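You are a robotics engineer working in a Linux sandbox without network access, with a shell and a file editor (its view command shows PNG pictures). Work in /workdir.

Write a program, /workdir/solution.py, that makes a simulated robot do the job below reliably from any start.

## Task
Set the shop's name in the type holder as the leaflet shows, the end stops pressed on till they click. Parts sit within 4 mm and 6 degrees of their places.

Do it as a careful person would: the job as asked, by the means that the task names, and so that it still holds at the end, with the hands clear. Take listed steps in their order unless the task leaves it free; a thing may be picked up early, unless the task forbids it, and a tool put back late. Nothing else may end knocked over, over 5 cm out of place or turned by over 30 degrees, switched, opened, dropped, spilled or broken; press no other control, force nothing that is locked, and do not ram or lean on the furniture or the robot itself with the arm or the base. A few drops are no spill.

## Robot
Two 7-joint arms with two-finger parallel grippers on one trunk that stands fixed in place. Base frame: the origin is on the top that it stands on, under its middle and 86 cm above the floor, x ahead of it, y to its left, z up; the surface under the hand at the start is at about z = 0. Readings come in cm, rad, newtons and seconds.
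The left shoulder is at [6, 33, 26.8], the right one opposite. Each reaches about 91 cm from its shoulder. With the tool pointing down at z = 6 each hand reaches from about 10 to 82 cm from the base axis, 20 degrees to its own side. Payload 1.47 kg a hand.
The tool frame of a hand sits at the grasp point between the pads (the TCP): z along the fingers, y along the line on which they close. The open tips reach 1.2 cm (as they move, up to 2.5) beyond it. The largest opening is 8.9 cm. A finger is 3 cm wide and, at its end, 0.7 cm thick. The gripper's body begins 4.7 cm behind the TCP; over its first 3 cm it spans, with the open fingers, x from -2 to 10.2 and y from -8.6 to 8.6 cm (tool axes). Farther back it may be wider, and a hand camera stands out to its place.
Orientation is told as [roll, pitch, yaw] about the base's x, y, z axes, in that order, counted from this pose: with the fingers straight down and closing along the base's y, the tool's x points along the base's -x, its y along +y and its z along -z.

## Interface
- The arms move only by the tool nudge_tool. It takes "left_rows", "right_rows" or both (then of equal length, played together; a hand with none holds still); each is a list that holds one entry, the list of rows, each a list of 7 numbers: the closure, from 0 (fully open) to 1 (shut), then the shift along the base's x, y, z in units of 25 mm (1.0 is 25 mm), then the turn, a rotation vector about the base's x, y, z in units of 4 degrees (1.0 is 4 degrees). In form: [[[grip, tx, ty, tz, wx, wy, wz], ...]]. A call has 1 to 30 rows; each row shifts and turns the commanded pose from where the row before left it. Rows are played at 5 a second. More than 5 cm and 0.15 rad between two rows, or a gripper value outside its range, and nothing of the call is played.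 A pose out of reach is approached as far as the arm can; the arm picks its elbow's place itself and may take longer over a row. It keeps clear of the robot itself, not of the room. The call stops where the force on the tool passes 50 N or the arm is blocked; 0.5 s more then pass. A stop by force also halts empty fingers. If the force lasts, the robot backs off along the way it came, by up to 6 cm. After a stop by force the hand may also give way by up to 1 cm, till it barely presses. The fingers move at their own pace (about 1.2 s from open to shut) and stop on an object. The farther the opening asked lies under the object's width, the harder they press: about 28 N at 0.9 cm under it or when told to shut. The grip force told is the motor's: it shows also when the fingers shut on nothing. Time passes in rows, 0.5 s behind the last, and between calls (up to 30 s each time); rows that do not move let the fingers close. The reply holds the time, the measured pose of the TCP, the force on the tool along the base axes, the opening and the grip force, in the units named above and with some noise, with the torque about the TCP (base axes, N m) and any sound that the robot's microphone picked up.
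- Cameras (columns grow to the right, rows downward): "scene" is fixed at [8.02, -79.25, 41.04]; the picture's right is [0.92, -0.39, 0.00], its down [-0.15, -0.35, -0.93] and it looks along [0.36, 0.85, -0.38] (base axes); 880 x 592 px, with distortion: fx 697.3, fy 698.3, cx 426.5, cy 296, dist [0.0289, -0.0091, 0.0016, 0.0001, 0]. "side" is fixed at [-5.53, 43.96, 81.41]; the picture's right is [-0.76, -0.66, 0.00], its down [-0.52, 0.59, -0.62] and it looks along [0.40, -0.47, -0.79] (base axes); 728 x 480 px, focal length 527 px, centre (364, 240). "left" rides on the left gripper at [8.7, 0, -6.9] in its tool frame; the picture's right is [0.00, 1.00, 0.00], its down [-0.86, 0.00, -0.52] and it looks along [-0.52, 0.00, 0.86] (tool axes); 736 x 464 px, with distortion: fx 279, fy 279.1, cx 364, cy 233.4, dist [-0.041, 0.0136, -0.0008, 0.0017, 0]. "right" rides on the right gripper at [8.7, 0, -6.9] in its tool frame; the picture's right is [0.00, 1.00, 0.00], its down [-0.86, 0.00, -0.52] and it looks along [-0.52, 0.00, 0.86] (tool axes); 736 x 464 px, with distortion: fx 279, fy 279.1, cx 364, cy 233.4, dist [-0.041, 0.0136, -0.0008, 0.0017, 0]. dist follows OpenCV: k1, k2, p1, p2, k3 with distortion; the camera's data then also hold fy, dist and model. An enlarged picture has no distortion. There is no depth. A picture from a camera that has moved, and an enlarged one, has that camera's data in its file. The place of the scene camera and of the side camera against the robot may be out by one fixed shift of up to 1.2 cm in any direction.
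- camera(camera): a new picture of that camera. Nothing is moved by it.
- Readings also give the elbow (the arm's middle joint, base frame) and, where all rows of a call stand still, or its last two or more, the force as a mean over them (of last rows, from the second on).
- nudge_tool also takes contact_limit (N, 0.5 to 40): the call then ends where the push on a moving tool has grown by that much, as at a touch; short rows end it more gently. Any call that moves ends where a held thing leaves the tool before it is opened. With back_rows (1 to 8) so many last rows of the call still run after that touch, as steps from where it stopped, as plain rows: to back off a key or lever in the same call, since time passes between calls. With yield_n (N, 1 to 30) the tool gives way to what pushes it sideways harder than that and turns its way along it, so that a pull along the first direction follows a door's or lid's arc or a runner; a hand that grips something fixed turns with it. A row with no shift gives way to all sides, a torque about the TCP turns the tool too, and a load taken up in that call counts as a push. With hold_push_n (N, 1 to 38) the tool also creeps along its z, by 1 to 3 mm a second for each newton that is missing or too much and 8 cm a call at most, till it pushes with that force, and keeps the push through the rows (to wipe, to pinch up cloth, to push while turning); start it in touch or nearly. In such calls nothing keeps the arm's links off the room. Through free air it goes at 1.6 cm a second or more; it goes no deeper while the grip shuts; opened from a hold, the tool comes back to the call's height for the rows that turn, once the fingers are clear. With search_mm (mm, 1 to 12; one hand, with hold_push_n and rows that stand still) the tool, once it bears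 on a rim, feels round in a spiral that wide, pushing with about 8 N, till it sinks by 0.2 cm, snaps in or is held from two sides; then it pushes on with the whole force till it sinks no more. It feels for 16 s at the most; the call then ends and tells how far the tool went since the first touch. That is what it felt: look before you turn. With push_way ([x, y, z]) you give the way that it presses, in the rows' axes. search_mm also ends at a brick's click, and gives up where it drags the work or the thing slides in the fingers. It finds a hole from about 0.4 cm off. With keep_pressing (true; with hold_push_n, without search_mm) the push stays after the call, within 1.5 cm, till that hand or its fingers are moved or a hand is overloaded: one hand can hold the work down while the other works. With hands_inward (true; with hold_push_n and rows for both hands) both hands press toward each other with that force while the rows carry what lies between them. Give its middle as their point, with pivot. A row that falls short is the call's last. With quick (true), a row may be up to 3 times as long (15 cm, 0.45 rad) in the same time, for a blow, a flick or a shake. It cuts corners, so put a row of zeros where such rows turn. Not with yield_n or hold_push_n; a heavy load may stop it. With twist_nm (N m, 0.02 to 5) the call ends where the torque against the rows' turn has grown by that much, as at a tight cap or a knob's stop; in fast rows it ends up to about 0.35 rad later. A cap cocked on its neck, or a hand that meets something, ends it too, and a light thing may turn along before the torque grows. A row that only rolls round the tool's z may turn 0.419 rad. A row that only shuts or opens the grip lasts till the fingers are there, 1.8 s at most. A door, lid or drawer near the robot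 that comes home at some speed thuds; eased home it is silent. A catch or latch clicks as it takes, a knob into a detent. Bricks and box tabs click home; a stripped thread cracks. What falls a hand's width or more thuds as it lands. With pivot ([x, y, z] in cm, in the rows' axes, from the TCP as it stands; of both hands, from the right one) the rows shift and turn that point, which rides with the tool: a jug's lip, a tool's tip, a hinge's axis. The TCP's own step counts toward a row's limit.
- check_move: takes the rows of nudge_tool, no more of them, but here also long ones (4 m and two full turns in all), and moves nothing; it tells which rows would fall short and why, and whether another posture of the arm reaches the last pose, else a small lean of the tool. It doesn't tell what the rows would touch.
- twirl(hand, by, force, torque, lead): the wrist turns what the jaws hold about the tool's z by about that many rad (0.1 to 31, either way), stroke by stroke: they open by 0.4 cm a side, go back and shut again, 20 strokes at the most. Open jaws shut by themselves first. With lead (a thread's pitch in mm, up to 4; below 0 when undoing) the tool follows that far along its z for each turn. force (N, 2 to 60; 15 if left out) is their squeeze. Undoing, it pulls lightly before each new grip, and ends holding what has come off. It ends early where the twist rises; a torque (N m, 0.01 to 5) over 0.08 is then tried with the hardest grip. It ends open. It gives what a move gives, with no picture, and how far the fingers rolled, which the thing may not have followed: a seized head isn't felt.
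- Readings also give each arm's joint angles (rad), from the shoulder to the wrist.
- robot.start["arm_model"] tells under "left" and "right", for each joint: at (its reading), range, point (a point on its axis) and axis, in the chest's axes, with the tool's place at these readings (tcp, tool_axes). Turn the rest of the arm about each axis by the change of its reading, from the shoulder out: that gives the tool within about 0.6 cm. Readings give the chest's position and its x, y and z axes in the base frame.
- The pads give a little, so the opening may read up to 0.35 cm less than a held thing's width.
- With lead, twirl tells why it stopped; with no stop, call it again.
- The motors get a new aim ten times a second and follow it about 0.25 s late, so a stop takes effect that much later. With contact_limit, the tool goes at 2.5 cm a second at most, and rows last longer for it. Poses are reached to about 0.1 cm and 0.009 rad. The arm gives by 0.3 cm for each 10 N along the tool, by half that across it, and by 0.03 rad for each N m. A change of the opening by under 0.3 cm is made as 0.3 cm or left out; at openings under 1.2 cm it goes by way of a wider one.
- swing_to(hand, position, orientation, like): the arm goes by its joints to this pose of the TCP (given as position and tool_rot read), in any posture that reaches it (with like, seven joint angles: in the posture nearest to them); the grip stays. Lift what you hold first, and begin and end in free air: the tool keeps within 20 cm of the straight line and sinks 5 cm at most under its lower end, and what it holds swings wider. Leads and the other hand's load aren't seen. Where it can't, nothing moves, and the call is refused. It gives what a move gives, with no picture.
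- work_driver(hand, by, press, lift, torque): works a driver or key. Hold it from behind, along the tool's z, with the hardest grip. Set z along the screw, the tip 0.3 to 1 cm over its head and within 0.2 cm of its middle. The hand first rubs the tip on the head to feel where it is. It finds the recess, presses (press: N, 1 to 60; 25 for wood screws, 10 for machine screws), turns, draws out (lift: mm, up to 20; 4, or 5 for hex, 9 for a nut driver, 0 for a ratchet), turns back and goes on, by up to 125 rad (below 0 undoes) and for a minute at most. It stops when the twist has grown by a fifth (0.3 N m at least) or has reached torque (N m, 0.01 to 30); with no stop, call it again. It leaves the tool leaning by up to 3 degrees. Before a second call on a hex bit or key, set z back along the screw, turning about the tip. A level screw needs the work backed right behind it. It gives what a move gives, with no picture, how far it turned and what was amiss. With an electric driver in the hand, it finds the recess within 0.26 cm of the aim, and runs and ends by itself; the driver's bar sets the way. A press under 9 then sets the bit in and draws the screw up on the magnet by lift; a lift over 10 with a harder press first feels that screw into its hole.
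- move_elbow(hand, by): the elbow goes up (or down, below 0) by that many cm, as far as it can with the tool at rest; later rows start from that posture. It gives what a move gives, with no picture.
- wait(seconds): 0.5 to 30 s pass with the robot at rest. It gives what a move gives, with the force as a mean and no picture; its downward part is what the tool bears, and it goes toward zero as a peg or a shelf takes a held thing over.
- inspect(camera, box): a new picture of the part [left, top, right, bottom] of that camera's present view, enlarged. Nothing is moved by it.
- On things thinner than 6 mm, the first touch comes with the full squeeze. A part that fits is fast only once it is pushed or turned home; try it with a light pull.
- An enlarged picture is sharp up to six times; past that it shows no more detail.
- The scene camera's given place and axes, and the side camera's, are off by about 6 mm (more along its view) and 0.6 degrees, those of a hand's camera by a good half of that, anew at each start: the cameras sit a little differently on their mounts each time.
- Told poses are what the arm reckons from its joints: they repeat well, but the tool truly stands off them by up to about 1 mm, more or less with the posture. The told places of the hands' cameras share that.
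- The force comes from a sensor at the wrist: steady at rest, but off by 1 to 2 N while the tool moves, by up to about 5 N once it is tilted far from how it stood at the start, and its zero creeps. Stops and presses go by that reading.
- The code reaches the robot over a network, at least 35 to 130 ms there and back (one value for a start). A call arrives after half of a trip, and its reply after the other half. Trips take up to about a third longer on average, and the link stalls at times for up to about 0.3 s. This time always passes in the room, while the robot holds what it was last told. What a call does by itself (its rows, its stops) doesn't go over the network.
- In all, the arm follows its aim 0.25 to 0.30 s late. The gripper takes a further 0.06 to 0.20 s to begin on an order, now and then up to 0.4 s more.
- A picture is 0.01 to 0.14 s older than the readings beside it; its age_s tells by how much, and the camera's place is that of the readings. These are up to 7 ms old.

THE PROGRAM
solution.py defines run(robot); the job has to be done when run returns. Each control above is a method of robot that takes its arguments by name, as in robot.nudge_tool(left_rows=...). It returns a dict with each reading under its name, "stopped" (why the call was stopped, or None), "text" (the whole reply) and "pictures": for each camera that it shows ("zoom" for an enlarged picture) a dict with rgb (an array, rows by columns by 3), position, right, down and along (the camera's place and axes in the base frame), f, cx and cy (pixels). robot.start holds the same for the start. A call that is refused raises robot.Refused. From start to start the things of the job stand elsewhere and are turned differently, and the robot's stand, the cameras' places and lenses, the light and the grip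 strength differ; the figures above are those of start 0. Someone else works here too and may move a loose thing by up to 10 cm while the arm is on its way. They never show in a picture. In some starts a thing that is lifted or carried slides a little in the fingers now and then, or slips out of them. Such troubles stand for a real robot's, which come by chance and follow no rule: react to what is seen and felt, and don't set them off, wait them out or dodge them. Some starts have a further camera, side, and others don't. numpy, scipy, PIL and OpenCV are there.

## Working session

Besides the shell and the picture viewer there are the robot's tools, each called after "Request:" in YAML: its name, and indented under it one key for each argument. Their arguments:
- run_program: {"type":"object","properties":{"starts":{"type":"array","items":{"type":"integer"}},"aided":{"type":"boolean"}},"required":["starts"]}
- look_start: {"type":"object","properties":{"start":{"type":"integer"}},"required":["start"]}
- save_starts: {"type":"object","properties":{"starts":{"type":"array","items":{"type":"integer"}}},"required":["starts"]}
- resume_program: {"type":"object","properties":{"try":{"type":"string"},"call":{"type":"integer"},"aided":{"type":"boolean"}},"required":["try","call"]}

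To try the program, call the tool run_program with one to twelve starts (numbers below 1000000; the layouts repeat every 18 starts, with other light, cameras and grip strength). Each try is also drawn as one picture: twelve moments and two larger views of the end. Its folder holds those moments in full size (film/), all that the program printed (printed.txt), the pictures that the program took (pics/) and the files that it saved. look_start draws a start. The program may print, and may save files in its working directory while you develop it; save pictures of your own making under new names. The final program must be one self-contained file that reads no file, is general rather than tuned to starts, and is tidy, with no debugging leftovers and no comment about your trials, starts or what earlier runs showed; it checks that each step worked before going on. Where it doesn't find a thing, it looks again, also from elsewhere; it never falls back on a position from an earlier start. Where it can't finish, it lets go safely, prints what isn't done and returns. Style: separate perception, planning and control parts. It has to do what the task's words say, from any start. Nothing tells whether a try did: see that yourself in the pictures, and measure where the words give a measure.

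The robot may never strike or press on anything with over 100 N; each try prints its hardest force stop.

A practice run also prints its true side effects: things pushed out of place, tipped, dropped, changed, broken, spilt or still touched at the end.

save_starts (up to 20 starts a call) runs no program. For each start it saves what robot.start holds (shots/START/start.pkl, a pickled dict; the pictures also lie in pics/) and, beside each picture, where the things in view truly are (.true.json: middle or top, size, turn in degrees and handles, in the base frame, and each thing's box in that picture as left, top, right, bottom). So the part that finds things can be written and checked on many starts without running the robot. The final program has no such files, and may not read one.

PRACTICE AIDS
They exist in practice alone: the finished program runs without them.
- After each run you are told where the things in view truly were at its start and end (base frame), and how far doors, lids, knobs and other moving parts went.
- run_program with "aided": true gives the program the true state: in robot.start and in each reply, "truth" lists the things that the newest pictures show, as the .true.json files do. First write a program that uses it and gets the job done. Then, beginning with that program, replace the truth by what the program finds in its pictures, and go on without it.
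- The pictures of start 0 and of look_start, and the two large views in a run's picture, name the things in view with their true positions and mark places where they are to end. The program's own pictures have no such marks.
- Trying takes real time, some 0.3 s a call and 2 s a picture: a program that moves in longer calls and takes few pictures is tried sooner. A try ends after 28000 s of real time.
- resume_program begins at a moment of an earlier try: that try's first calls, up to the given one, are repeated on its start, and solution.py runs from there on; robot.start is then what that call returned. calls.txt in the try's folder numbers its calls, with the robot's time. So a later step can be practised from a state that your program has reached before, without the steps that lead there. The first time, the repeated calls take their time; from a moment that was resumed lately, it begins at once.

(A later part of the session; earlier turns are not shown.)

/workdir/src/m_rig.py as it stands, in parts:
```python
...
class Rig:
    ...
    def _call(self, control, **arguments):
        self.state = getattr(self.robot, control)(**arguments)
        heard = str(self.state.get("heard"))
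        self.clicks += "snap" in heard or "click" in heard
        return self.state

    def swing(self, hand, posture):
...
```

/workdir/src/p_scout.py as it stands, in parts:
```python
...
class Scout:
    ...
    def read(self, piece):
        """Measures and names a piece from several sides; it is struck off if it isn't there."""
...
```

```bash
dev_wrap(Scout,'holder_from',lambda s,r,h,p:print('  holder here',r is not s.bench.holder,r.into(p)-s.bench.holder.into(p),'%.2f'%math.degrees(heading(r)-heading(s.bench.holder))))
_fit_box=fit_box
def fit_box(sights,pose,half,name=None,*a,**k):
    r=_fit_box(sights,pose,half,name,*a,**k); Dev.fit=(sights,r); return r
def dev_refit(s,r,h,p,pose,*a,**k):
    sights,(q,half,share)=Dev.fit; v=sights[0].view
    print('  refit',p.name,r is not None,'share %.2f'%share,'moved',pose.into(q.pos),np.degrees(turn_vector(pose.rot.T@q.rot)),dev_pose(q,p.name))
    im=np.ascontiguousarray(v.rgb[:,:,::-1]); pts,_,seen=piece_edges(sights[0],q,half,p.name)
    for x in v.project(q.out(pts*half))[seen]: cv2.circle(im,tuple(int(round(c)) for c in np.clip(x,-999,999)),1,(0,0,255),-1)
    cv2.putText(im,'%d %s %.2f'%(Dev.n,p.name,share),(140,30),0,.9,(255,255,0),2); cv2.imwrite('fit_%04d.jpg'%Dev.n,im[:,130:610])
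dev_wrap(Scout,'refit',dev_refit)
_fme=fit_mount_error
def fit_mount_error(v,o):
    r=_fme(v,o); print('  calib share %.2f'%r[1],r[0].pos,turn_vector(r[0].rot)*1000); return r
def dev_move(s,m):
    a,c=m.piece.pose@m.grasp.pose,m.target@m.grasp.pose
    print('MOVE',m.piece.name,m.hand,m.piece.pose.pos,'up',m.piece.pose.rot[2],'->','slot' if m.slot else 'stage',m.target.pos,'ax%d op%.1f cost %.1f tilt %.0f/%.0f'%(m.grasp.axis,m.grasp.opening,m.grasp.cost,np.degrees(np.arccos(min(1,-a.rot[2,2]))),np.degrees(np.arccos(min(1,-c.rot[2,2])))),'cpu %.0f'%time.process_time())
dev_wrap(Handling,'carry_out',None,dev_move)
def dev_load(s,r,*a,**k):
    if s.piece is not None and s.bench.holder is not None:
        p=s.bench.holder.inv()@s._pose()
        if abs(p.pos[1])<2 and p.pos[2]<6: print('      piece in holder',p.pos-EZ*(HOLDER_FLOOR+s.piece.half[2]))
dev_wrap(Handling,'_check_load',dev_load)
_least=least_drop
def least_drop(*a):
    r=_least(*a); print('  drop',r); return r
dev_wrap(Space,'route',lambda s,r,*a,**k:r is None and print('   no route'))
dev_wrap(Rig,'swing',lambda s,r,h,q:r or print('   swing failed',q,s.joints(h)))
def dev_checkpoint(s,slot):
    rig=s.rig; keep=rig.robot,rig.state; rig.robot=None; rig.state={k:v for k,v in rig.state.items() if k!='pictures'}
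    views=rig.first_views; rig.first_views={h:View.__new__(View) for h in HANDS}
    for h in HANDS: rig.first_views[h].__dict__={k:v for k,v in views[h].__dict__.items() if k not in('rgb','_log')}
    import sys,types
    m=sys.modules.setdefault(Job.__module__,types.ModuleType(Job.__module__)); m.__dict__.update({k:v for k,v in globals().items() if isinstance(v,type)})
    try: pickle.dump(s,open('job_%04d.pkl'%Dev.n,'wb'))
    except Exception as e: print('pickle',e)
    rig.robot,rig.state=keep; rig.first_views=views
dev_wrap(Job,'step',None,dev_checkpoint)
class DevUnpickler(pickle.Unpickler):
    def find_class(self,m,n): return globals()[n] if n in globals() and isinstance(globals()[n],type) and not m.startswith(('numpy','scipy','builtins')) else super().find_class(m,n)
def run(robot):
    try:
        if RESUME:
            import base64,io,zlib
            job=DevUnpickler(io.BytesIO(zlib.decompress(base64.b64decode(RESUME[1])))).load(); job.rig.robot=robot; job.prepare=lambda:None; Dev.n=RESUME[0]; Dev.rig=job.rig
            job.run.__func__(job)
        else: Job(robot).run()
    except Exception:
        print(traceback.format_exc()); _print('CRASH',traceback.format_exc()[-300:])
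    print('END cpu %.0f'%time.process_time())
E
cat > build.sh <<'E'
#!/bin/bash
# build.sh [final | path/to/job_NNNN.pkl]
cd /workdir
if [ "$1" = final ]; then cat src/[a-z]_*.py > solution.py
else
  cat src/[a-y]_*.py exp/dev.py > solution.py
  python3 - "$1" >> solution.py <<'P'
import sys,base64,zlib,re
f=sys.argv[1]
print('RESUME=None' if not f else 'RESUME=(%d,%r)'%(int(re.search(r'job_(\d+)',f)[1]),base64.b64encode(zlib.compress(open(f,'rb').read())).decode()))
P
fi
python3 -c "import ast;ast.parse(open('solution.py').read())" && wc -l solution.py
E
chmod +x build.sh; ./build.sh; python3 -c "import pyflakes" ; python3 -c "import solution"; rm -rf __pycache__; python3 exp/t_plan.py [0] v | grep -v slot
```

```text
2163 solution.py
  O        left  up[ 1. -0.  0.] -> (array([38., 44.,  1.]), array([1., 0., 0.])) ax1 op3.3 cost 0.0 ex 9.0 tilt  0/ 0 camup 0.0/0.0 legs 2  2.0s 
  O        left  up[1. 0. 0.] -> (array([38., 44.,  1.]), array([0., 0., 1.])) ax1 op3.3 cost 1.8 ex 9.0 tilt  8/65 camup -0.1/0.9 legs 2  0.5s 
  R        right up[-1. -0.  0.] -> (array([ 42., -18.,   1.]), array([-0., -0.,  1.])) ax1 op3.3 cost 2.6 ex 9.0 tilt  8/65 camup -0.1/0.9 legs 1  0.4s 
  R        left  up[-0. -0. -1.] -> (array([46., 24.,  1.]), array([-1., -0., -0.])) ax1 op2.8 cost 3.9 ex 9.0 tilt  8/65 camup -0.1/0.9 legs 2  3.5s 
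  R        left  up[-1.  -0.  -0.3] -> (array([48., 26.,  1.]), array([-0., -0.,  1.])) ax1 op3.3 cost 2.9 ex 9.0 tilt 70/20 camup 0.9/-0.3 legs 2  0.5s 
  E        left  up[ 1. -0. -0.] -> (array([44., 30.,  1.]), array([1., 0., 0.])) ax1 op3.3 cost 0.7 ex 9.0 tilt  0/ 0 camup 0.0/0.0 legs 2  2.0s 
  E        left  up[1. 0. 0.] -> (array([44., 30.,  1.]), array([0., 0., 1.])) ax1 op3.3 cost 2.4 ex 9.0 tilt  8/65 camup -0.1/0.9 legs 1  0.5s 
0 (18, 0) 37Traceback (most recent call last):
  File "<string>", line 1, in <module>
    import pyflakes
ModuleNotFoundError: No module named 'pyflakes'
```

```bash
cd /workdir && ls src && wc -l src/* solution.py && tail -5 solution.py
```

```text
a_geometry.py
b_facts.py
c_view.py
d_colour.py
e_holder.py
f_pieces.py
g_bench.py
h_arm.py
i_space.py
j_views.py
k_moves.py
m_rig.py
n_travel.py
p_scout.py
q_handling.py
r_job.py
z_run.py
   147 src/a_geometry.py
    85 src/b_facts.py
   183 src/c_view.py
    31 src/d_colour.py
   141 src/e_holder.py
   248 src/f_pieces.py
   143 src/g_bench.py
   110 src/h_arm.py
   126 src/i_space.py
    37 src/j_views.py
   250 src/k_moves.py
   109 src/m_rig.py
    52 src/n_travel.py
   161 src/p_scout.py
   189 src/q_handling.py
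    62 src/r_job.py
     4 src/z_run.py
  2163 solution.py
  4241 total
        else: Job(robot).run()
    except Exception:
        print(traceback.format_exc()); _print('CRASH',traceback.format_exc()[-300:])
    print('END cpu %.0f'%time.process_time())
RESUME=None
```

Request:
run_program:
  starts: [0,1]
  aided: true

```text
start 0: the program crashed; ended at 17 s after 5 calls; force stops 0; side effects: none; picture: runs/012_start0/film.png
truly, at the start (base frame, cm): type holder middle [28.7, -2.6, 1.7], turned -48.0 degrees; diamond type middle [36.6, 32.0, 1.2], turned -170.0 degrees; letter l type middle [24.4, -35.2, 1.2], turned -145.0 degrees; letter e type middle [21.7, 27.9, 0.8], turned -129.0 degrees; letter v type middle [31.3, 21.9, 2.3], turned -18.0 degrees; letter a type middle [31.6, -35.4, 2.3], turned 30.0 degrees; letter r type middle [21.5, 16.4, 1.1], turned 95.0 degrees; letter r type middle [31.2, -16.2, 0.9], turned -139.0 degrees; letter o type middle [21.0, 34.0, 1.0], turned -49.0 degrees; diamond type middle [37.4, -28.4, 1.5], turned 128.0 degrees; end stop middle [27.1, 33.6, 2.0], turned -50.0 degrees; end stop middle [34.5, -23.1, 1.4], turned -74.0 degrees; letter t type middle [32.7, 27.5, 2.2], turned -86.0 degrees; leaflet middle [62.3, -6.1, 13.3], turned -83.0 degrees; letter n type middle [32.4, -29.1, 2.2], turned -61.0 degrees; type tray middle [30.0, 24.6, 0.7], turned -87.0 degrees
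truly, at the end (base frame, cm): type holder middle [28.7, -2.6, 1.7], turned -48.0 degrees; diamond type middle [36.6, 32.0, 1.2], turned -170.0 degrees; letter l type middle [24.4, -35.2, 1.2], turned -145.0 degrees; letter e type middle [21.7, 27.9, 0.8], turned -129.0 degrees; letter v type middle [31.3, 21.9, 2.3], turned -18.0 degrees; letter a type middle [31.6, -35.4, 2.3], turned 30.0 degrees; letter r type middle [21.5, 16.4, 1.1], turned 95.0 degrees; letter r type middle [31.2, -16.2, 0.9], turned -139.0 degrees; letter o type middle [21.0, 34.0, 1.0], turned -49.0 degrees; diamond type middle [37.4, -28.4, 1.5], turned 128.0 degrees; end stop middle [27.1, 33.6, 2.0], turned -50.0 degrees; end stop middle [34.5, -23.1, 1.4], turned -74.0 degrees; letter t type middle [32.7, 27.5, 2.2], turned -86.0 degrees; type tray middle [30.0, 24.6, 0.7], turned -87.0 degrees; letter n type middle [32.4, -29.1, 2.2], turned -61.0 degrees; type board middle [28.6, -28.2, 0.7], turned -61.0 degrees
Traceback (most recent call last):
  File "solution.py", line 2159, in run
    else: Job(robot).run()
          ~~~~~~~~~~~~~~^^
  File "solution.py", line 2030, in run
    self.prepare()
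    ~~~~~~~~~~~~^^
  File "solution.py", line 2045, in prepare
    self.scout.calibrate(hand)
    ~~~~~~~~~~~~~~~~~~~~^^^^^^
  File "solution.py", line 2089, in new
    r=old(self,*a,**k)
  File "solution.py", line 1690, in calibrate
    views.append(rig.enlarged(hand, box))
                 ~~~~~~~~~~~~^^^^^^^^^^^
  File "solution.py", line 1601, in enlarged
    return self._view(hand, reply["pictures"]["zoom"])
           ~~~~~~~~~~^^^^^^^^^^^^^^^^^^^^^^^^^^^^^^^^^
  File "solution.py", line 1587, in _view
    centres, halves = hand_boxes(self.opening(hand))
                                 ~~~~~~~~~~~~^^^^^^
  File "solution.py", line 1533, in opening
    return self.state[hand + "_opening"]
           ~~~~~~~~~~^^^^^^^^^^^^^^^^^^^
KeyError: 'left_opening'

During handling of the above exception, another exception occurred:

Traceback (most recent call last):
  File "solution.py", line 2161, in run
    print(traceback.format_exc()); _print('CRASH',traceback.format_exc()[-300:])
    ~~~~~^^^^^^^^^^^^^^^^^^^^^^^^
  File "solution.py", line 2083, in print
    with open('out.txt','a') as f: _print('[%d t%.0f]'%(Dev.n,Dev.rig.state['t'] if Dev.rig else 0),*a,**k,file=f)
                                                              ~~~~~~~~~~~~~^^^^^
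KeyError: 't'

start 1: the program crashed; ended at 19 s after 5 calls; force stops 0; side effects: none; picture: runs/012_start1/film.png
truly, at the start (base frame, cm): type holder middle [30.3, -2.5, 1.7], turned 20.0 degrees; diamond type middle [37.5, 40.0, 1.1], turned 114.0 degrees; letter l type middle [22.7, -18.8, 1.2], turned -100.0 degrees; letter e type middle [27.8, 35.3, 2.2], turned -120.0 degrees; letter v type middle [24.0, 25.2, 1.5], turned 72.0 degrees; letter a type middle [32.8, -11.9, 1.0], turned -120.0 degrees; letter r type middle [21.7, 34.0, 0.9], turned 49.0 degrees; letter r type middle [21.5, -22.1, 0.9], turned 130.0 degrees; letter o type middle [27.9, 30.0, 2.2], turned -78.0 degrees; diamond type middle [29.4, -38.9, 1.2], turned -2.0 degrees; end stop middle [35.9, 19.5, 2.0], turned -101.0 degrees; end stop middle [33.3, -18.9, 2.0], turned -84.0 degrees; leaflet middle [63.3, -7.4, 13.3], turned -91.0 degrees; letter t type middle [33.4, 31.1, 2.2], turned -78.0 degrees; type tray middle [31.2, 27.9, 0.7], turned -78.0 degrees; letter n type middle [32.8, -28.9, 2.2], turned -90.0 degrees
truly, at the end (base frame, cm): type holder middle [30.3, -2.5, 1.7], turned 20.0 degrees; diamond type middle [37.5, 40.0, 1.1], turned 114.0 degrees; letter l type middle [22.7, -18.8, 1.2], turned -100.0 degrees; letter e type middle [27.8, 35.3, 2.2], turned -120.0 degrees; letter v type middle [24.0, 25.2, 1.5], turned 72.0 degrees; letter a type middle [32.8, -11.9, 1.0], turned -120.0 degrees; letter r type middle [21.7, 34.0, 0.9], turned 49.0 degrees; letter r type middle [21.5, -22.1, 0.9], turned 130.0 degrees; letter o type middle [27.9, 30.0, 2.2], turned -78.0 degrees; diamond type middle [29.4, -38.9, 1.2], turned -2.0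 degrees; end stop middle [35.9, 19.5, 2.0], turned -101.0 degrees; end stop middle [33.3, -18.9, 2.0], turned -84.0 degrees; letter t type middle [33.4, 31.1, 2.2], turned -78.0 degrees; type tray middle [31.2, 27.9, 0.7], turned -78.0 degrees; letter n type middle [32.8, -28.9, 2.2], turned -90.0 degrees; type board middle [30.0, -26.2, 0.7], turned -90.0 degrees
Traceback (most recent call last):
  File "solution.py", line 2159, in run
    else: Job(robot).run()
          ~~~~~~~~~~~~~~^^
  File "solution.py", line 2030, in run
    self.prepare()
    ~~~~~~~~~~~~^^
  File "solution.py", line 2045, in prepare
    self.scout.calibrate(hand)
    ~~~~~~~~~~~~~~~~~~~~^^^^^^
  File "solution.py", line 2089, in new
    r=old(self,*a,**k)
  File "solution.py", line 1690, in calibrate
    views.append(rig.enlarged(hand, box))
                 ~~~~~~~~~~~~^^^^^^^^^^^
  File "solution.py", line 1601, in enlarged
    return self._view(hand, reply["pictures"]["zoom"])
           ~~~~~~~~~~^^^^^^^^^^^^^^^^^^^^^^^^^^^^^^^^^
  File "solution.py", line 1587, in _view
    centres, halves = hand_boxes(self.opening(hand))
                                 ~~~~~~~~~~~~^^^^^^
  File "solution.py", line 1533, in opening
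    return self.state[hand + "_opening"]
           ~~~~~~~~~~^^^^^^^^^^^^^^^^^^^
KeyError: 'left_opening'

During handling of the above exception, another exception occurred:

Traceback (most recent call last):
  File "solution.py", line 2161, in run
    print(traceback.format_exc()); _print('CRASH',traceback.format_exc()[-300:])
    ~~~~~^^^^^^^^^^^^^^^^^^^^^^^^
  File "solution.py", line 2083, in print
    with open('out.txt','a') as f: _print('[%d t%.0f]'%(Dev.n,Dev.rig.state['t'] if Dev.rig else 0),*a,**k,file=f)
                                                              ~~~~~~~~~~~~~^^^^^
KeyError: 't'
```

```bash
cd /workdir && python3 - <<'E'
def sub(f,a,b):
    s=open(f).read(); assert s.count(a)==1,(f,a,s.count(a)); open(f,'w').write(s.replace(a,b))
sub('src/m_rig.py','''        self.state = getattr(self.robot, control)(**arguments)
        heard = str(self.state.get("heard"))
        self.clicks += "snap" in heard or "click" in heard
        return self.state
''','''        reply = getattr(self.robot, control)(**arguments)
        self.state = {**self.state, **reply}
        self.clicks += any(sound in str(reply.get("heard")) for sound in ("snap", "click"))
        return reply
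''')
E
./build.sh
```

```text
2163 solution.py
```

Request:
run_program:
  starts: [0,1]
  aided: true

```text
start 0: the program ran to its end; ended at 1619 s after 842 calls; force stops 0; side effects: none; picture: runs/013_start0/film.png
truly, at the start (base frame, cm): type holder middle [28.7, -2.6, 1.7], turned -48.0 degrees; diamond type middle [36.6, 32.0, 1.2], turned -170.0 degrees; letter l type middle [24.4, -35.2, 1.2], turned -145.0 degrees; letter e type middle [21.7, 27.9, 0.8], turned -129.0 degrees; letter v type middle [31.3, 21.9, 2.3], turned -18.0 degrees; letter a type middle [31.6, -35.4, 2.3], turned 30.0 degrees; letter r type middle [21.5, 16.4, 1.1], turned 95.0 degrees; letter r type middle [31.2, -16.2, 0.9], turned -139.0 degrees; letter o type middle [21.0, 34.0, 1.0], turned -49.0 degrees; diamond type middle [37.4, -28.4, 1.5], turned 128.0 degrees; end stop middle [27.1, 33.6, 2.0], turned -50.0 degrees; end stop middle [34.5, -23.1, 1.4], turned -74.0 degrees; letter t type middle [32.7, 27.5, 2.2], turned -86.0 degrees; leaflet middle [62.3, -6.1, 13.3], turned -83.0 degrees; letter n type middle [32.4, -29.1, 2.2], turned -61.0 degrees; type tray middle [30.0, 24.6, 0.7], turned -87.0 degrees
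truly, at the end (base frame, cm): type holder middle [28.7, -2.6, 1.7], turned -49.0 degrees; diamond type middle [33.2, -7.7, 3.4], turned -49.0 degrees; letter l type middle [24.4, -35.2, 1.2], turned -145.0 degrees; letter e type middle [26.2, 0.3, 3.4], turned -49.0 degrees; letter v type middle [27.3, -1.0, 3.4], turned -49.0 degrees; letter a type middle [28.6, -2.5, 3.4], turned -49.0 degrees; letter r type middle [29.8, -3.9, 3.4], turned -49.0 degrees; letter r type middle [30.9, -5.2, 3.4], turned -49.0 degrees; letter o type middle [32.2, -6.5, 3.4], turned -49.0 degrees; diamond type middle [37.4, -28.4, 1.5], turned 128.0 degrees; end stop middle [23.1, 3.8, 3.2], turned 132.0 degrees; end stop middle [34.3, -8.9, 3.2], turned -49.0 degrees; letter n type middle [32.4, -29.1, 2.2], turned -61.0 degrees; letter t type middle [32.7, 27.5, 2.2], turned -86.0 degrees; type board middle [28.6, -28.2, 0.7], turned -61.0 degrees; type tray middle [30.0, 24.6, 0.7], turned -87.0 degrees
Trying again: no way was found to the end stop.
Trying again: no way was found to the end stop.
Trying again: no way was found to the end stop.
Trying again: no way was found to the end stop.
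Trying again: no way was found to the end stop.
Trying again: no way was found to the end stop.
Trying again: the fingers didn't get round the end stop.
Trying again: the diamond doesn't sit in its place.
Trying again: no way was found to the O.
Trying again: no way was found to the O.
Trying again: no way was found to the R.
Trying again: no way was found to the R.
Trying again: no way was found to the R.
Trying again: no way was found for the R.
Trying again: no way was found for the E.
Trying again: no way was found to the E.
Trying again: no way was found for the E.
Trying again: the E doesn't sit in its place.
Trying again: no E was found.
Trying again: no E was found.
Trying again: no E was found.
Trying again: no E was found.
Trying again: no E was found.
Trying again: no E was found.
Trying again: no E was found.
Trying again: no E was found.
Trying again: no E was found.
Trying again: no E was found.
Trying again: no E was found.
Trying again: no E was found.
Not set: E, L, diamond.

start 1: the program ran to its end; ended at 1962 s after 1025 calls; force stops 0; side effects: none; picture: runs/013_start1/film.png
truly, at the start (base frame, cm): type holder middle [30.3, -2.5, 1.7], turned 20.0 degrees; diamond type middle [37.5, 40.0, 1.1], turned 114.0 degrees; letter l type middle [22.7, -18.8, 1.2], turned -100.0 degrees; letter e type middle [27.8, 35.3, 2.2], turned -120.0 degrees; letter v type middle [24.0, 25.2, 1.5], turned 72.0 degrees; letter a type middle [32.8, -11.9, 1.0], turned -120.0 degrees; letter r type middle [21.7, 34.0, 0.9], turned 49.0 degrees; letter r type middle [21.5, -22.1, 0.9], turned 130.0 degrees; letter o type middle [27.9, 30.0, 2.2], turned -78.0 degrees; diamond type middle [29.4, -38.9, 1.2], turned -2.0 degrees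; end stop middle [35.9, 19.5, 2.0], turned -101.0 degrees; end stop middle [33.3, -18.9, 2.0], turned -84.0 degrees; leaflet middle [63.3, -7.4, 13.3], turned -91.0 degrees; letter t type middle [33.4, 31.1, 2.2], turned -78.0 degrees; type tray middle [31.2, 27.9, 0.7], turned -78.0 degrees; letter n type middle [32.8, -28.9, 2.2], turned -90.0 degrees
truly, at the end (base frame, cm): type holder middle [30.3, -2.5, 1.7], turned 20.0 degrees; diamond type middle [36.7, -0.2, 3.4], turned 20.0 degrees; letter l type middle [22.7, -18.8, 1.2], turned -100.0 degrees; letter e type middle [27.8, 35.3, 2.2], turned -120.0 degrees; letter v type middle [24.0, 25.2, 1.5], turned 72.0 degrees; letter a type middle [32.8, -11.9, 1.0], turned -120.0 degrees; letter r type middle [31.9, -1.9, 3.4], turned 20.0 degrees; letter r type middle [33.5, -1.3, 3.4], turned 20.0 degrees; letter o type middle [35.2, -0.7, 3.4], turned -160.0 degrees; diamond type middle [34.7, -42.0, 1.2], turned 6.0 degrees; end stop middle [22.3, -5.3, 3.2], turned -160.0 degrees; end stop middle [38.3, 0.3, 3.2], turned 20.0 degrees; letter t type middle [33.4, 31.1, 2.2], turned -78.0 degrees; letter n type middle [32.8, -28.9, 2.2], turned -90.0 degrees; type tray middle [31.2, 27.9, 0.7], turned -78.0 degrees; type board middle [30.0, -26.2, 0.7], turned -90.0 degrees
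Trying again: the diamond isn't where it was seen.
Trying again: the O slipped out.
Trying again: no way was found to the R.
Trying again: no way was found to the R.
Trying again: the R slipped out.
Trying again: no way was found for the R.
Trying again: no way was found for the R.
Trying again: no way was found for the R.
Trying again: the A doesn't sit in its place.
Trying again: no R was found.
Trying again: no R was found.
Trying again: no R was found.
Trying again: no R was found.
Trying again: no R was found.
Trying again: no R was found.
Trying again: no R was found.
Trying again: no R was found.
Trying again: no R was found.
Trying again: no R was found.
Trying again: no R was found.
Trying again: no R was found.
Trying again: no R was found.
Trying again: no R was found.
Trying again: no R was found.
Trying again: no R was found.
Trying again: no R was found.
Trying again: no R was found.
Trying again: no R was found.
Trying again: no R was found.
Trying again: no R was found.
Not set: R, A, V, E, L, diamond.
```

```bash
cd /workdir; ls runs/013_start0 | head -20; grep -vE '^\[[0-9]+ t[0-9]+\]     swing [lr] .* [0-9.]+  +$' runs/013_start0/out.txt | cut -c1-230 | head -150
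```

```text
calls.txt
film
film.png
fit_0135.jpg
fit_0141.jpg
fit_0149.jpg
fit_0157.jpg
fit_0173.jpg
fit_0179.jpg
fit_0195.jpg
fit_0201.jpg
fit_0216.jpg
fit_0219.jpg
fit_0225.jpg
fit_0233.jpg
fit_0245.jpg
fit_0251.jpg
fit_0260.jpg
fit_0265.jpg
fit_0271.jpg
[4 t17]     nudge l  [38.02 43.97 13.02] F [ 0.  -0.2  0.1] op 2.95 0.1   
[6 t18]     nudge l  [38.02 43.98 13.01] F [-0.1 -0.3 -0.1] op 8.88 0.1   
[8 t18]   calib share 0.99 [ 0.15 -0.17 -0.24] [-7.03 -1.56  0.52]
[8 t18] CALIB left [ 0.15 -0.17 -0.24] [-7.03 -1.56  0.52]
[11 t25]     nudge r  [ 37.98 -44.03  12.99] F [ 0.2  0.  -0.1] op 3.0 0.0   
[13 t27]     nudge r  [ 37.98 -44.03  12.98] F [ 0.2 -0.2 -0.2] op 8.88 0.1   
[15 t27]   calib share 0.99 [ 0.23 -0.02  0.38] [-4.94 -0.98  2.78]
[15 t27] CALIB right [ 0.23 -0.02  0.38] [-4.94 -0.98  2.78]
[15 t27] SURVEY
[37 t60] HOLDER [28.8  -2.58  0.29] -48.73576277053618
[43 t71]   reading 3 A share 0.98 margin 4.6 True [ 31.61 -35.51   2.28] yaw 29.6 tilt 11.2 | truth letter a type err [-0.   -0.12  0.08] yaw 30.0 tilt 11
[43 t71] READ True A True [ 31.61 -35.51   2.28] yaw 29.6 tilt 11.2 | truth letter a type err [-0.   -0.12  0.08] yaw 30.0 tilt 11
[49 t83]   reading 3 L share 0.95 margin 8.0 True [ 24.43 -35.28   1.1 ] yaw -144.9 tilt 1.3 | truth letter l type err [ 0.03 -0.08  0.  ] yaw -145.0 tilt 0
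[49 t83] READ True L True [ 24.43 -35.28   1.05] yaw -144.9 tilt 0.0 | truth letter l type err [ 0.03 -0.08 -0.05] yaw -145.0 tilt 0
[55 t96]   reading 3 N share 0.99 margin 8.8 True [ 32.36 -29.23   2.11] yaw -60.9 tilt 0.6 | truth letter n type err [-0.04 -0.13  0.01] yaw -61.0 tilt 0
[55 t96] READ True N True [ 32.36 -29.23   2.05] yaw -60.9 tilt 0.0 | truth letter n type err [-0.04 -0.13 -0.05] yaw -61.0 tilt 0
[61 t108]   reading 3 diamond share 0.96 margin 5.3 True [ 37.27 -28.44   1.47] yaw -52.5 tilt 27.3 | truth diamond type err [-0.09 -0.02  0.06] yaw 128.0 tilt 28
[61 t108] READ True diamond True [ 37.27 -28.44   1.47] yaw -52.5 tilt 27.3 | truth diamond type err [-0.09 -0.02  0.06] yaw 128.0 tilt 28
[71 t123]   reading 4 end stop share 1.00 margin 19.3 True [ 34.61 -23.18   1.68] yaw 105.3 tilt 25.9 | truth end stop err [ 0.11 -0.08  0.28] yaw -74.0 tilt 27
[71 t123] READ True end stop True [ 34.61 -23.18   1.68] yaw 105.3 tilt 25.9 | truth end stop err [ 0.11 -0.08  0.28] yaw -74.0 tilt 27
[77 t134]   reading 3 R share 0.84 margin 7.7 True [ 31.17 -16.38   1.13] yaw -133.3 tilt 90.4 | truth letter r type err [ 0.04 -0.11  0.23] yaw -139.0 tilt 90
[77 t134] READ True R True [ 31.17 -16.38   0.85] yaw -173.1 tilt 90.0 | truth letter r type err [ 0.04 -0.11 -0.05] yaw -139.0 tilt 90
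[84 t151]   reading 3 R share 0.98 margin 0.4 False [21.58 16.4   1.27] yaw 94.6 tilt 90.1 | truth letter r type err [-0.02 -0.    0.17] yaw 95.0 tilt 90
[86 t155]   reading 4 R share 0.94 margin 3.7 True [21.57 16.4   1.23] yaw 94.8 tilt 90.3 | truth letter r type err [-0.03 -0.01  0.13] yaw 95.0 tilt 90
[86 t155] READ True R True [21.57 16.4   1.06] yaw 94.9 tilt 90.0 | truth letter r type err [-0.03 -0.01 -0.04] yaw 95.0 tilt 90
[92 t165]   reading 3 V share 0.99 margin 6.2 True [31.21 21.85  2.34] yaw -17.8 tilt 8.5 | truth letter v type err [-0.07 -0.04  0.14] yaw -18.0 tilt 9
[92 t165] READ True V True [31.21 21.85  2.34] yaw -17.8 tilt 8.5 | truth letter v type err [-0.07 -0.04  0.14] yaw -18.0 tilt 9
[98 t176]   reading 3 T share 0.98 margin 8.4 True [32.64 27.49  2.18] yaw -86.2 tilt 0.9 | truth letter t type err [-0.06 -0.01  0.08] yaw -86.0 tilt 0
[98 t176] READ True T True [32.64 27.49  2.05] yaw -86.2 tilt 0.0 | truth letter t type err [-0.06 -0.01 -0.05] yaw -86.0 tilt 0
[104 t188]   reading 3 E share 0.86 margin 0.3 False [21.78 27.97  0.8 ] yaw -175.1 tilt 90.1 | truth letter e type err [-0.02  0.09  0.  ] yaw -129.0 tilt 90
[106 t190]   reading 4 E share 0.85 margin 2.3 False [21.73 27.99  0.82] yaw 144.5 tilt 90.4 | truth letter e type err [-0.07  0.1   0.02] yaw -129.0 tilt 90
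[109 t197]   reading 5 E share 0.84 margin 2.6 True [21.75 27.96  0.86] yaw 164.9 tilt 90.5 | truth letter e type err [-0.05  0.07  0.06] yaw -129.0 tilt 90
[109 t197] READ True E True [21.75 27.96  0.79] yaw -76.7 tilt 90.0 | truth letter e type err [-0.05  0.07 -0.01] yaw -129.0 tilt 90
[115 t206]   reading 3 diamond share 0.99 margin 7.3 True [36.59 31.98  1.23] yaw 9.8 tilt 0.9 | truth diamond type err [-0.01 -0.02  0.13] yaw -170.0 tilt 0
[115 t206] READ True diamond True [36.59 31.98  1.05] yaw 9.8 tilt 0.0 | truth diamond type err [-0.01 -0.02 -0.05] yaw -170.0 tilt 0
[123 t219]   reading 4 end stop share 0.97 margin 18.9 True [27.08 33.61  2.15] yaw -51.1 tilt 0.5 | truth end stop err [-0.02  0.01  0.15] yaw -50.0 tilt 0
[123 t219] READ True end stop True [27.08 33.61  2.  ] yaw -51.1 tilt 0.0 | truth end stop err [-0.02  0.01  0.  ] yaw -50.0 tilt 0
[129 t229]   reading 3 O share 0.89 margin 1.3 False [21.06 34.03  1.13] yaw -154.1 tilt 90.6 | truth letter o type err [-0.04  0.02  0.13] yaw -49.0 tilt 90
[131 t232]   reading 4 O share 0.91 margin 3.1 True [21.01 34.06  1.13] yaw -169.8 tilt 90.5 | truth letter o type err [-0.09  0.04  0.13] yaw -49.0 tilt 90
[131 t232] READ True O True [21.01 34.06  0.97] yaw 161.9 tilt 90.0 | truth letter o type err [-0.09  0.04 -0.03] yaw -49.0 tilt 90
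[131 t232] SURVEYED ['R', 'O', 'R', 'E', 'diamond', 'V', 'N', 'T', 'A', 'L', 'end stop', 'end stop', 'diamond'] 2 926
[131 t232] MOVE end stop left [27.08 33.61  2.  ] up [0. 0. 1.] -> slot [34.37 -8.93  3.49] ax1 op3.3 cost 0.4 tilt 0/0 cpu 15
[131 t232]    swing failed [-0.72 -1.07  0.86  3.03  0.82  1.15 -1.52] [-1.75 -0.96 -0.07  2.98 -0.03  1.55  0.07]
[131 t232] Trying again: no way was found to the end stop.
[131 t232] MOVE end stop right [ 34.61 -23.18   1.68] up [0.01 0.44 0.9 ] -> slot [34.37 -8.93  3.49] ax1 op3.3 cost 0.6 tilt 26/0 cpu 16
[134 t245]     nudge r  [ 37.95 -22.28   8.91] F [-0.1 -0.3 -0.4] op 3.36 0.0   
[135 t245]   refit end stop True share 1.00 moved [-0.02 -0.08  0.  ] [ 1.03  0.48 -0.12] [ 34.69 -23.18   1.65] yaw 105.4 tilt 27.0 | truth end stop err [ 0.19 -0.08  0.25] yaw -74.0 tilt 27
[136 t247]     nudge r {'contact_limit': 6} [ 37.12 -22.51   6.57] F [0.2 0.2 0.2] op 3.36 0.0   
[137 t251]     nudge r {'contact_limit': 4} [ 35.82 -22.85   3.79] F [ 0.2 -0.1  0. ] op 3.36 0.1   
[138 t252]     nudge r  [ 35.82 -22.84   3.8 ] F [-0.2 -0.3  0.4] op 2.11 28.1   
[139 t254]     nudge r  [ 38.21 -22.15   8.77] F [ 0.  -0.1 -1. ] op 2.08 27.4   
[141 t256]   refit end stop True share 1.00 moved [ 0.07 -0.04 -0.16] [ 0.34 -0.   -0.34] [34.35 -8.88  8.95] yaw 130.8 tilt 0.2 | truth end stop err [ 0.05 -0.08  0.05] yaw -48.0 tilt 1
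[142 t256]   holder here True [-0.01  0.04  0.33] -0.02
[142 t256]   drop 0.0
[143 t258]     nudge r {'contact_limit': 6} [34.38 -8.96  8.55] F [-0.2  0.  -0.4] op 2.08 28.3   
[143 t258]       piece in holder [ 8.42 -0.03  2.45]
[144 t263]     nudge r {'contact_limit': 3} [34.42 -9.03  6.04] F [-0.2 -0.5  0.9] op 2.08 28.4 stopped in row 22 (right hand): the force on the tool changed by as much as was asked; the commanded pose now lies on the row's line, 
[144 t263]       piece in holder [ 8.5  -0.05 -0.06]
[145 t270]     nudge r {'hold_push_n': 9, 'search_mm': 3} [34.3  -9.04  6.05] F [ 0.7 -0.4  0.5] op 2.08 27.9 stopped in row 6 (right hand): it sank and bears again, or is held from two sides; the commanded pose is now the measure
[145 t270]       piece in holder [ 8.46 -0.1  -0.05]
[146 t272]     nudge r {'hold_push_n': 16} [34.37 -9.07  5.92] F [-3.3 -6.2 14.2] op 2.08 27.8  snap 
[147 t274]     nudge r  [34.36 -9.07  5.92] F [ 0.   0.  -0.1] op 2.71 0.1   
[148 t276]     nudge r  [34.18 -9.1  10.99] F [-0.3  0.2 -0.1] op 2.71 0.1   
[149 t276]   refit end stop True share 0.99 moved [-0.11 -0.02  0.25] [ 0.31  1.21 -0.69] [34.43 -9.04  3.41] yaw 130.6 tilt 1.2 | truth end stop err [ 0.13 -0.14  0.21] yaw -49.0 tilt 0
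[149 t276] MOVE end stop left [27.08 33.61  2.  ] up [0. 0. 1.] -> stage [28. 52.  1.] ax0 op3.2 cost 0.0 tilt 0/0 cpu 24
[152 t292]    swing failed [-2.44  1.1   2.24  3.02 -0.86  1.17  1.28] [-2.03  0.61  1.82  2.56 -0.85  1.29  1.62]
[152 t292] Trying again: no way was found to the end stop.
[152 t292] MOVE end stop left [27.08 33.61  2.  ] up [0. 0. 1.] -> stage [28. 52.  1.] ax0 op3.2 cost 0.6 tilt 0/0 cpu 33
[152 t292]    swing failed [-2.51  0.99  2.29  3.01 -0.79  1.08  1.2 ] [-2.03  0.61  1.82  2.56 -0.85  1.29  1.62]
[152 t292] Trying again: no way was found to the end stop.
[152 t292] MOVE end stop left [27.08 33.61  2.  ] up [0. 0. 1.] -> stage [38. 46.  1.] ax0 op3.2 cost 0.6 tilt 0/0 cpu 40
[152 t292]    swing failed [-2.32  1.28  2.15  3.03 -0.97  1.34  1.4 ] [-2.03  0.61  1.82  2.56 -0.85  1.29  1.62]
[152 t292] Trying again: no way was found to the end stop.
[152 t292] MOVE end stop left [27.08 33.61  2.  ] up [0. 0. 1.] -> stage [44. 38.  1.] ax1 op3.3 cost 0.7 tilt 0/0 cpu 47
[153 t315]    swing failed [-0.87 -1.24  0.98  3.03  0.95  1.3   1.48] [-1.42 -0.46  1.48  2.76  0.06  1.25  1.59]
[153 t315] Trying again: no way was found to the end stop.
[153 t315] MOVE end stop left [27.08 33.61  2.  ] up [0. 0. 1.] -> stage [40. 44.  1.] ax1 op3.3 cost 0.7 tilt 0/0 cpu 54
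[153 t315]    swing failed [-0.63 -0.96  0.79  3.02  0.74  1.05  1.72] [-1.42 -0.46  1.48  2.76  0.06  1.25  1.59]
[153 t315] Trying again: no way was found to the end stop.
[153 t315] MOVE end stop left [27.08 33.61  2.  ] up [0. 0. 1.] -> stage [46. 32.  1.] ax0 op3.2 cost 1.0 tilt 22/22 cpu 60
[156 t336]     nudge l  [26.71 33.35 10.12] F [-0.1 -0.4  0.5] op 3.24 0.0   
[157 t336]   refit end stop True share 1.00 moved [ 0.   -0.1   0.01] [-0.14 -0.05  0.94] [27.   33.55  2.01] yaw -50.1 tilt 0.1 | truth end stop err [-0.1  -0.05  0.01] yaw -50.0 tilt 0
[158 t338]     nudge l {'contact_limit': 6} [26.66 33.31  7.68] F [ 0.1 -0.1 -0.4] op 3.24 0.1   
[159 t342]     nudge l {'contact_limit': 4} [26.73 33.31  6.48] F [ 0.  -0.3  0.1] op 3.24 0.0   
[160 t344]     nudge l  [26.69 33.28 11.99] F [ 0.  -0.3 -0.1] op 3.24 0.1   
[161 t346]     nudge l  [26.68 33.29 11.96] F [ 0.  -0.4 -0.1] op 8.88 0.0   
[170 t358]   reading 4 end stop share 0.97 margin 14.2 True [27.05 33.63  2.17] yaw -50.5 tilt 0.3 | truth end stop err [-0.05  0.03  0.17] yaw -50.0 tilt 0
[170 t358] READ True end stop True [27.05 33.63  2.  ] yaw -50.5 tilt 0.0 | truth end stop err [-0.05  0.03  0.  ] yaw -50.0 tilt 0
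[170 t358] Trying again: the fingers didn't get round the end stop.
[170 t358] MOVE end stop left [27.05 33.63  2.  ] up [ 0. -0.  1.] -> stage [44. 38.  1.] ax0 op3.2 cost 1.0 tilt 22/22 cpu 68
[172 t369]     nudge l  [27.37 33.87 10.18] F [ 0.  -0.1  0.1] op 3.19 0.0   
[173 t369]   refit end stop True share 1.00 moved [ 0.05 -0.03  0.01] [-0.64  0.08  0.33] [27.06 33.57  2.01] yaw -50.2 tilt 0.6 | truth end stop err [-0.04 -0.03  0.01] yaw -50.0 tilt 0
[174 t370]     nudge l {'contact_limit': 6} [27.36 33.82  7.62] F [-0.3  0.   0. ] op 3.19 0.1   
[175 t374]     nudge l {'contact_limit': 4} [27.43 33.83  4.63] F [0.2 0.5 0. ] op 3.19 0.0   
[176 t376]     nudge l  [27.42 33.83  4.63] F [0.  0.4 0.3] op 1.99 27.7   
[177 t378]     nudge l  [27.41 33.85 10.21] F [-0.4 -0.6 -0.4] op 1.99 27.9   
[179 t379]   refit end stop True share 1.00 moved [-0.    0.11  0.06] [0.35 0.05 0.03] [44.08 38.14  6.55] yaw -60.0 tilt 0.5 | truth end stop err [0.08 0.04 0.05] yaw -60.0 tilt 1
[180 t382]     nudge l {'contact_limit': 6} [44.28 38.12  4.93] F [-0.2 -0.2 -0.3] op 1.99 27.7   
[181 t385]     nudge l {'contact_limit': 3} [44.29 38.13  3.67] F [-0.4 -0.4  0.5] op 1.99 28.0 stopped in row 14 (left hand): the force on the tool changed by as much as was asked; the commanded pose now lies on the row's line, a
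[182 t386]     nudge l  [44.28 38.14  3.67] F [ 0.  -0.2  0.4] op 3.52 0.1   
[183 t388]     nudge l  [44.26 38.13  9.26] F [ 0.  -0.2  0.3] op 3.52 0.0   
[184 t390]     nudge l  [44.26 38.12  9.22] F [ 0.2 -0.1  0.4] op 8.83 0.0   
[192 t400]   reading 4 end stop share 0.97 margin 17.8 True [43.89 37.99  1.19] yaw -60.0 tilt 0.3 | truth end stop err [-0.01 -0.01  0.19] yaw -60.0 tilt 0
[192 t400] READ True end stop True [43.89 37.99  1.  ] yaw -60.0 tilt 0.0 | truth end stop err [-0.01 -0.01  0.  ] yaw -60.0 tilt 0
[192 t400] MOVE end stop left [43.89 37.99  1.  ] up [ 0. -0.  1.] -> slot [23.22  3.77  3.49] ax1 op3.3 cost 0.4 tilt 0/0 cpu 70
[194 t405]     nudge l  [43.9  37.98  9.01] F [0.1 0.  0.2] op 3.29 0.1   
[195 t405]   refit end stop True share 1.00 moved [0.09 0.01 0.01] [-0.    0.89 -0.04] [43.95 37.91  1.01] yaw -60.1 tilt 0.9 | truth end stop err [ 0.05 -0.09  0.01] yaw -60.0 tilt 0
[196 t407]     nudge l {'contact_limit': 6} [43.96 37.85  6.51] F [ 0.2 -0.1  0.3] op 3.29 0.1   
[197 t411]     nudge l {'contact_limit': 4} [44.   37.9   3.52] F [ 0.1 -0.3  0. ] op 3.29 0.1   
[198 t412]     nudge l  [44.   37.91  3.53] F [ 0.3 -0.3  0.4] op 2.08 28.4   
[199 t414]     nudge l  [43.96 37.84  9.05] F [-0.1 -0.2 -0.8] op 2.08 27.7   
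[201 t417]   refit end stop True share 1.00 moved [ 0.08 -0.   -0.  ] [-0.02 -0.77  0.04] [23.16  3.86  8.96] yaw 131.4 tilt 0.8 | truth end stop err [-0.04  0.06 -0.04] yaw 132.0 tilt 1
[202 t417]   holder here True [0.   0.14 0.34] 0.19
[202 t417]   drop 0.0
[203 t419]     nudge l {'contact_limit': 6} [23.11  3.62  8.5 ] F [ 0.2 -0.2 -0.8] op 2.08 28.0   
[203 t419]       piece in holder [-8.46 -0.15  2.49]
[204 t423]     nudge l {'contact_limit': 3} [23.14  3.6   6.81] F [0.  0.1 0.7] op 2.08 28.7 stopped in row 15 (left hand): the force on the tool changed by as much as was asked; the commanded pose now lies on the row's line, as f
[204 t423]       piece in holder [-8.43 -0.14  0.8 ]
[205 t428]     nudge l {'hold_push_n': 9, 'search_mm': 3} [23.06  3.83  5.83] F [-0.8  0.2  1.2] op 2.08 28.4 stopped in row 6 (left hand): it sank and bears again, or is held from two sides; the commanded pose is now the measured
[205 t428]       piece in holder [-8.63 -0.06 -0.18]
[206 t430]     nudge l {'hold_push_n': 16} [23.08  3.76  5.81] F [-4.3  5.7 16.4] op 2.08 28.0   
[207 t432]     nudge l  [23.07  3.79  5.83] F [-0.6  0.1  0.1] op 2.68 0.1   
[208 t434]     nudge l  [23.02  3.79 10.72] F [-0.1 -0.4  0.4] op 2.68 0.1   
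[209 t435]     nudge l  [23.02  3.79 10.71] F [ 0.  -0.1  0.1] op 0.0 22.5   
[210 t437]     nudge l {'contact_limit': 6} [23.12  3.79  7.7 ] F [ 0.3 -0.8 -0.1] op 0.0 22.1   
[211 t440]     nudge l {'contact_limit': 4} [23.16  3.78  6.81] F [ 0.  -0.2  0.6] op 0.0 22.2 stopped in row 10 (left hand): the force on the tool changed by as much as was asked; the commanded pose now lies on the row's line, as
[212 t442]     nudge l {'hold_push_n': 24} [23.17  3.73  6.77] F [-3.5  8.5 23.3] op 0.0 21.4   
[213 t444]     nudge l {'hold_push_n': 31} [23.12  3.77  6.65] F [-7.5 12.6 32.1] op 0.0 22.1  snap 
[214 t445]     nudge l  [23.03  3.88  9.04] F [ 0.2 -0.3 -0.1] op 0.0 23.4   
[215 t447]     nudge l  [23.04  3.88  9.03] F [ 0.  -0.1 -0.1] op 3.0 0.1   
[216 t447]   refit end stop True share 1.00 moved [-0.05  0.01  0.39] [0.1  1.6  0.03] [23.14  3.63  3.53] yaw 131.5 tilt 1.6 | truth end stop err [ 0.04 -0.17  0.33] yaw 132.0 tilt 0
[216 t447] MOVE diamond left [36.59 31.98  1.05] up [ 0. -0.  1.] -> slot [33.3  -7.71  3.54] ax1 op3.3 cost 3.8 tilt 0/0 cpu 74
[218 t454]     nudge l  [37.92 32.2   8.89] F [ 0.1 -0.9  0. ] op 3.29 0.0   
[219 t454]   refit diamond True share 0.99 moved [-0.11  0.04  0.01] [ 0.05 -0.52 -0.05] [36.48 32.    1.06] yaw 9.8 tilt 0.5 | truth diamond type err [-0.13 -0.   -0.04] yaw -170.0 tilt 0
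[220 t455]     nudge l {'contact_limit': 6} [37.81 32.21  6.46] F [0.  0.1 0.3] op 3.29 0.1   
[221 t459]     nudge l {'contact_limit': 4} [37.8  32.22  3.37] F [ 0.  -0.1 -0.1] op 3.29 0.0   
[222 t461]     nudge l  [37.83 32.22  3.49] F [-0.2 -0.1 -0.2] op 2.08 27.7   
[223 t463]     nudge l  [37.78 32.19  8.99] F [ 0.  -0.2 -0.6] op 2.08 28.1   
[225 t467]   refit diamond True share 0.83 moved [ 0.14  0.03 -0.07] [-0.1  -2.42 -0.05] [33.24 -7.62  9.07] yaw 131.2 tilt 2.4 | truth diamond type err [-0.06 -0.03  0.07] yaw -49.0 tilt 0
[226 t467]   holder here True [-0.    0.06  0.37] 0.17
[226 t467]   drop 0.1
[227 t469]     nudge l {'contact_limit': 6} [32.19 -6.55  8.27] F [ 0.  -0.1 -0.4] op 2.08 27.6   
[227 t469]       piece in holder [ 6.54 -0.09  2.41]
[228 t474]     nudge l {'contact_limit': 3} [32.23 -6.55  5.64] F [-0.2 -0.1  0.2] op 2.08 28.1 stopped in row 21 (left hand): the force on the tool changed by as much as was asked; the commanded pose now lies on the row's line, a
[228 t474]       piece in holder [ 6.57 -0.06 -0.22]
[229 t475]     nudge l  [32.22 -6.54  5.72] F [-0.2 -0.5 -0.7] op 2.08 27.8   
[230 t477]     nudge l {'contact_limit': 3} [32.27 -6.73  5.67] F [-0.7  0.2 -0.5] op 2.08 27.9 stopped in row 7 (left hand): the force on the tool changed by as much as was asked; the commanded pose now lies on the row's line, as
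[230 t477]       piece in holder [ 6.73 -0.15 -0.19]
[231 t478]     nudge l  [32.31 -6.7   5.72] F [ 0.2 -0.2 -0.3] op 2.68 0.0   
[232 t480]     nudge l  [32.34 -6.71 11.26] F [ 0.3  0.  -0.5] op 2.68 0.0   
```

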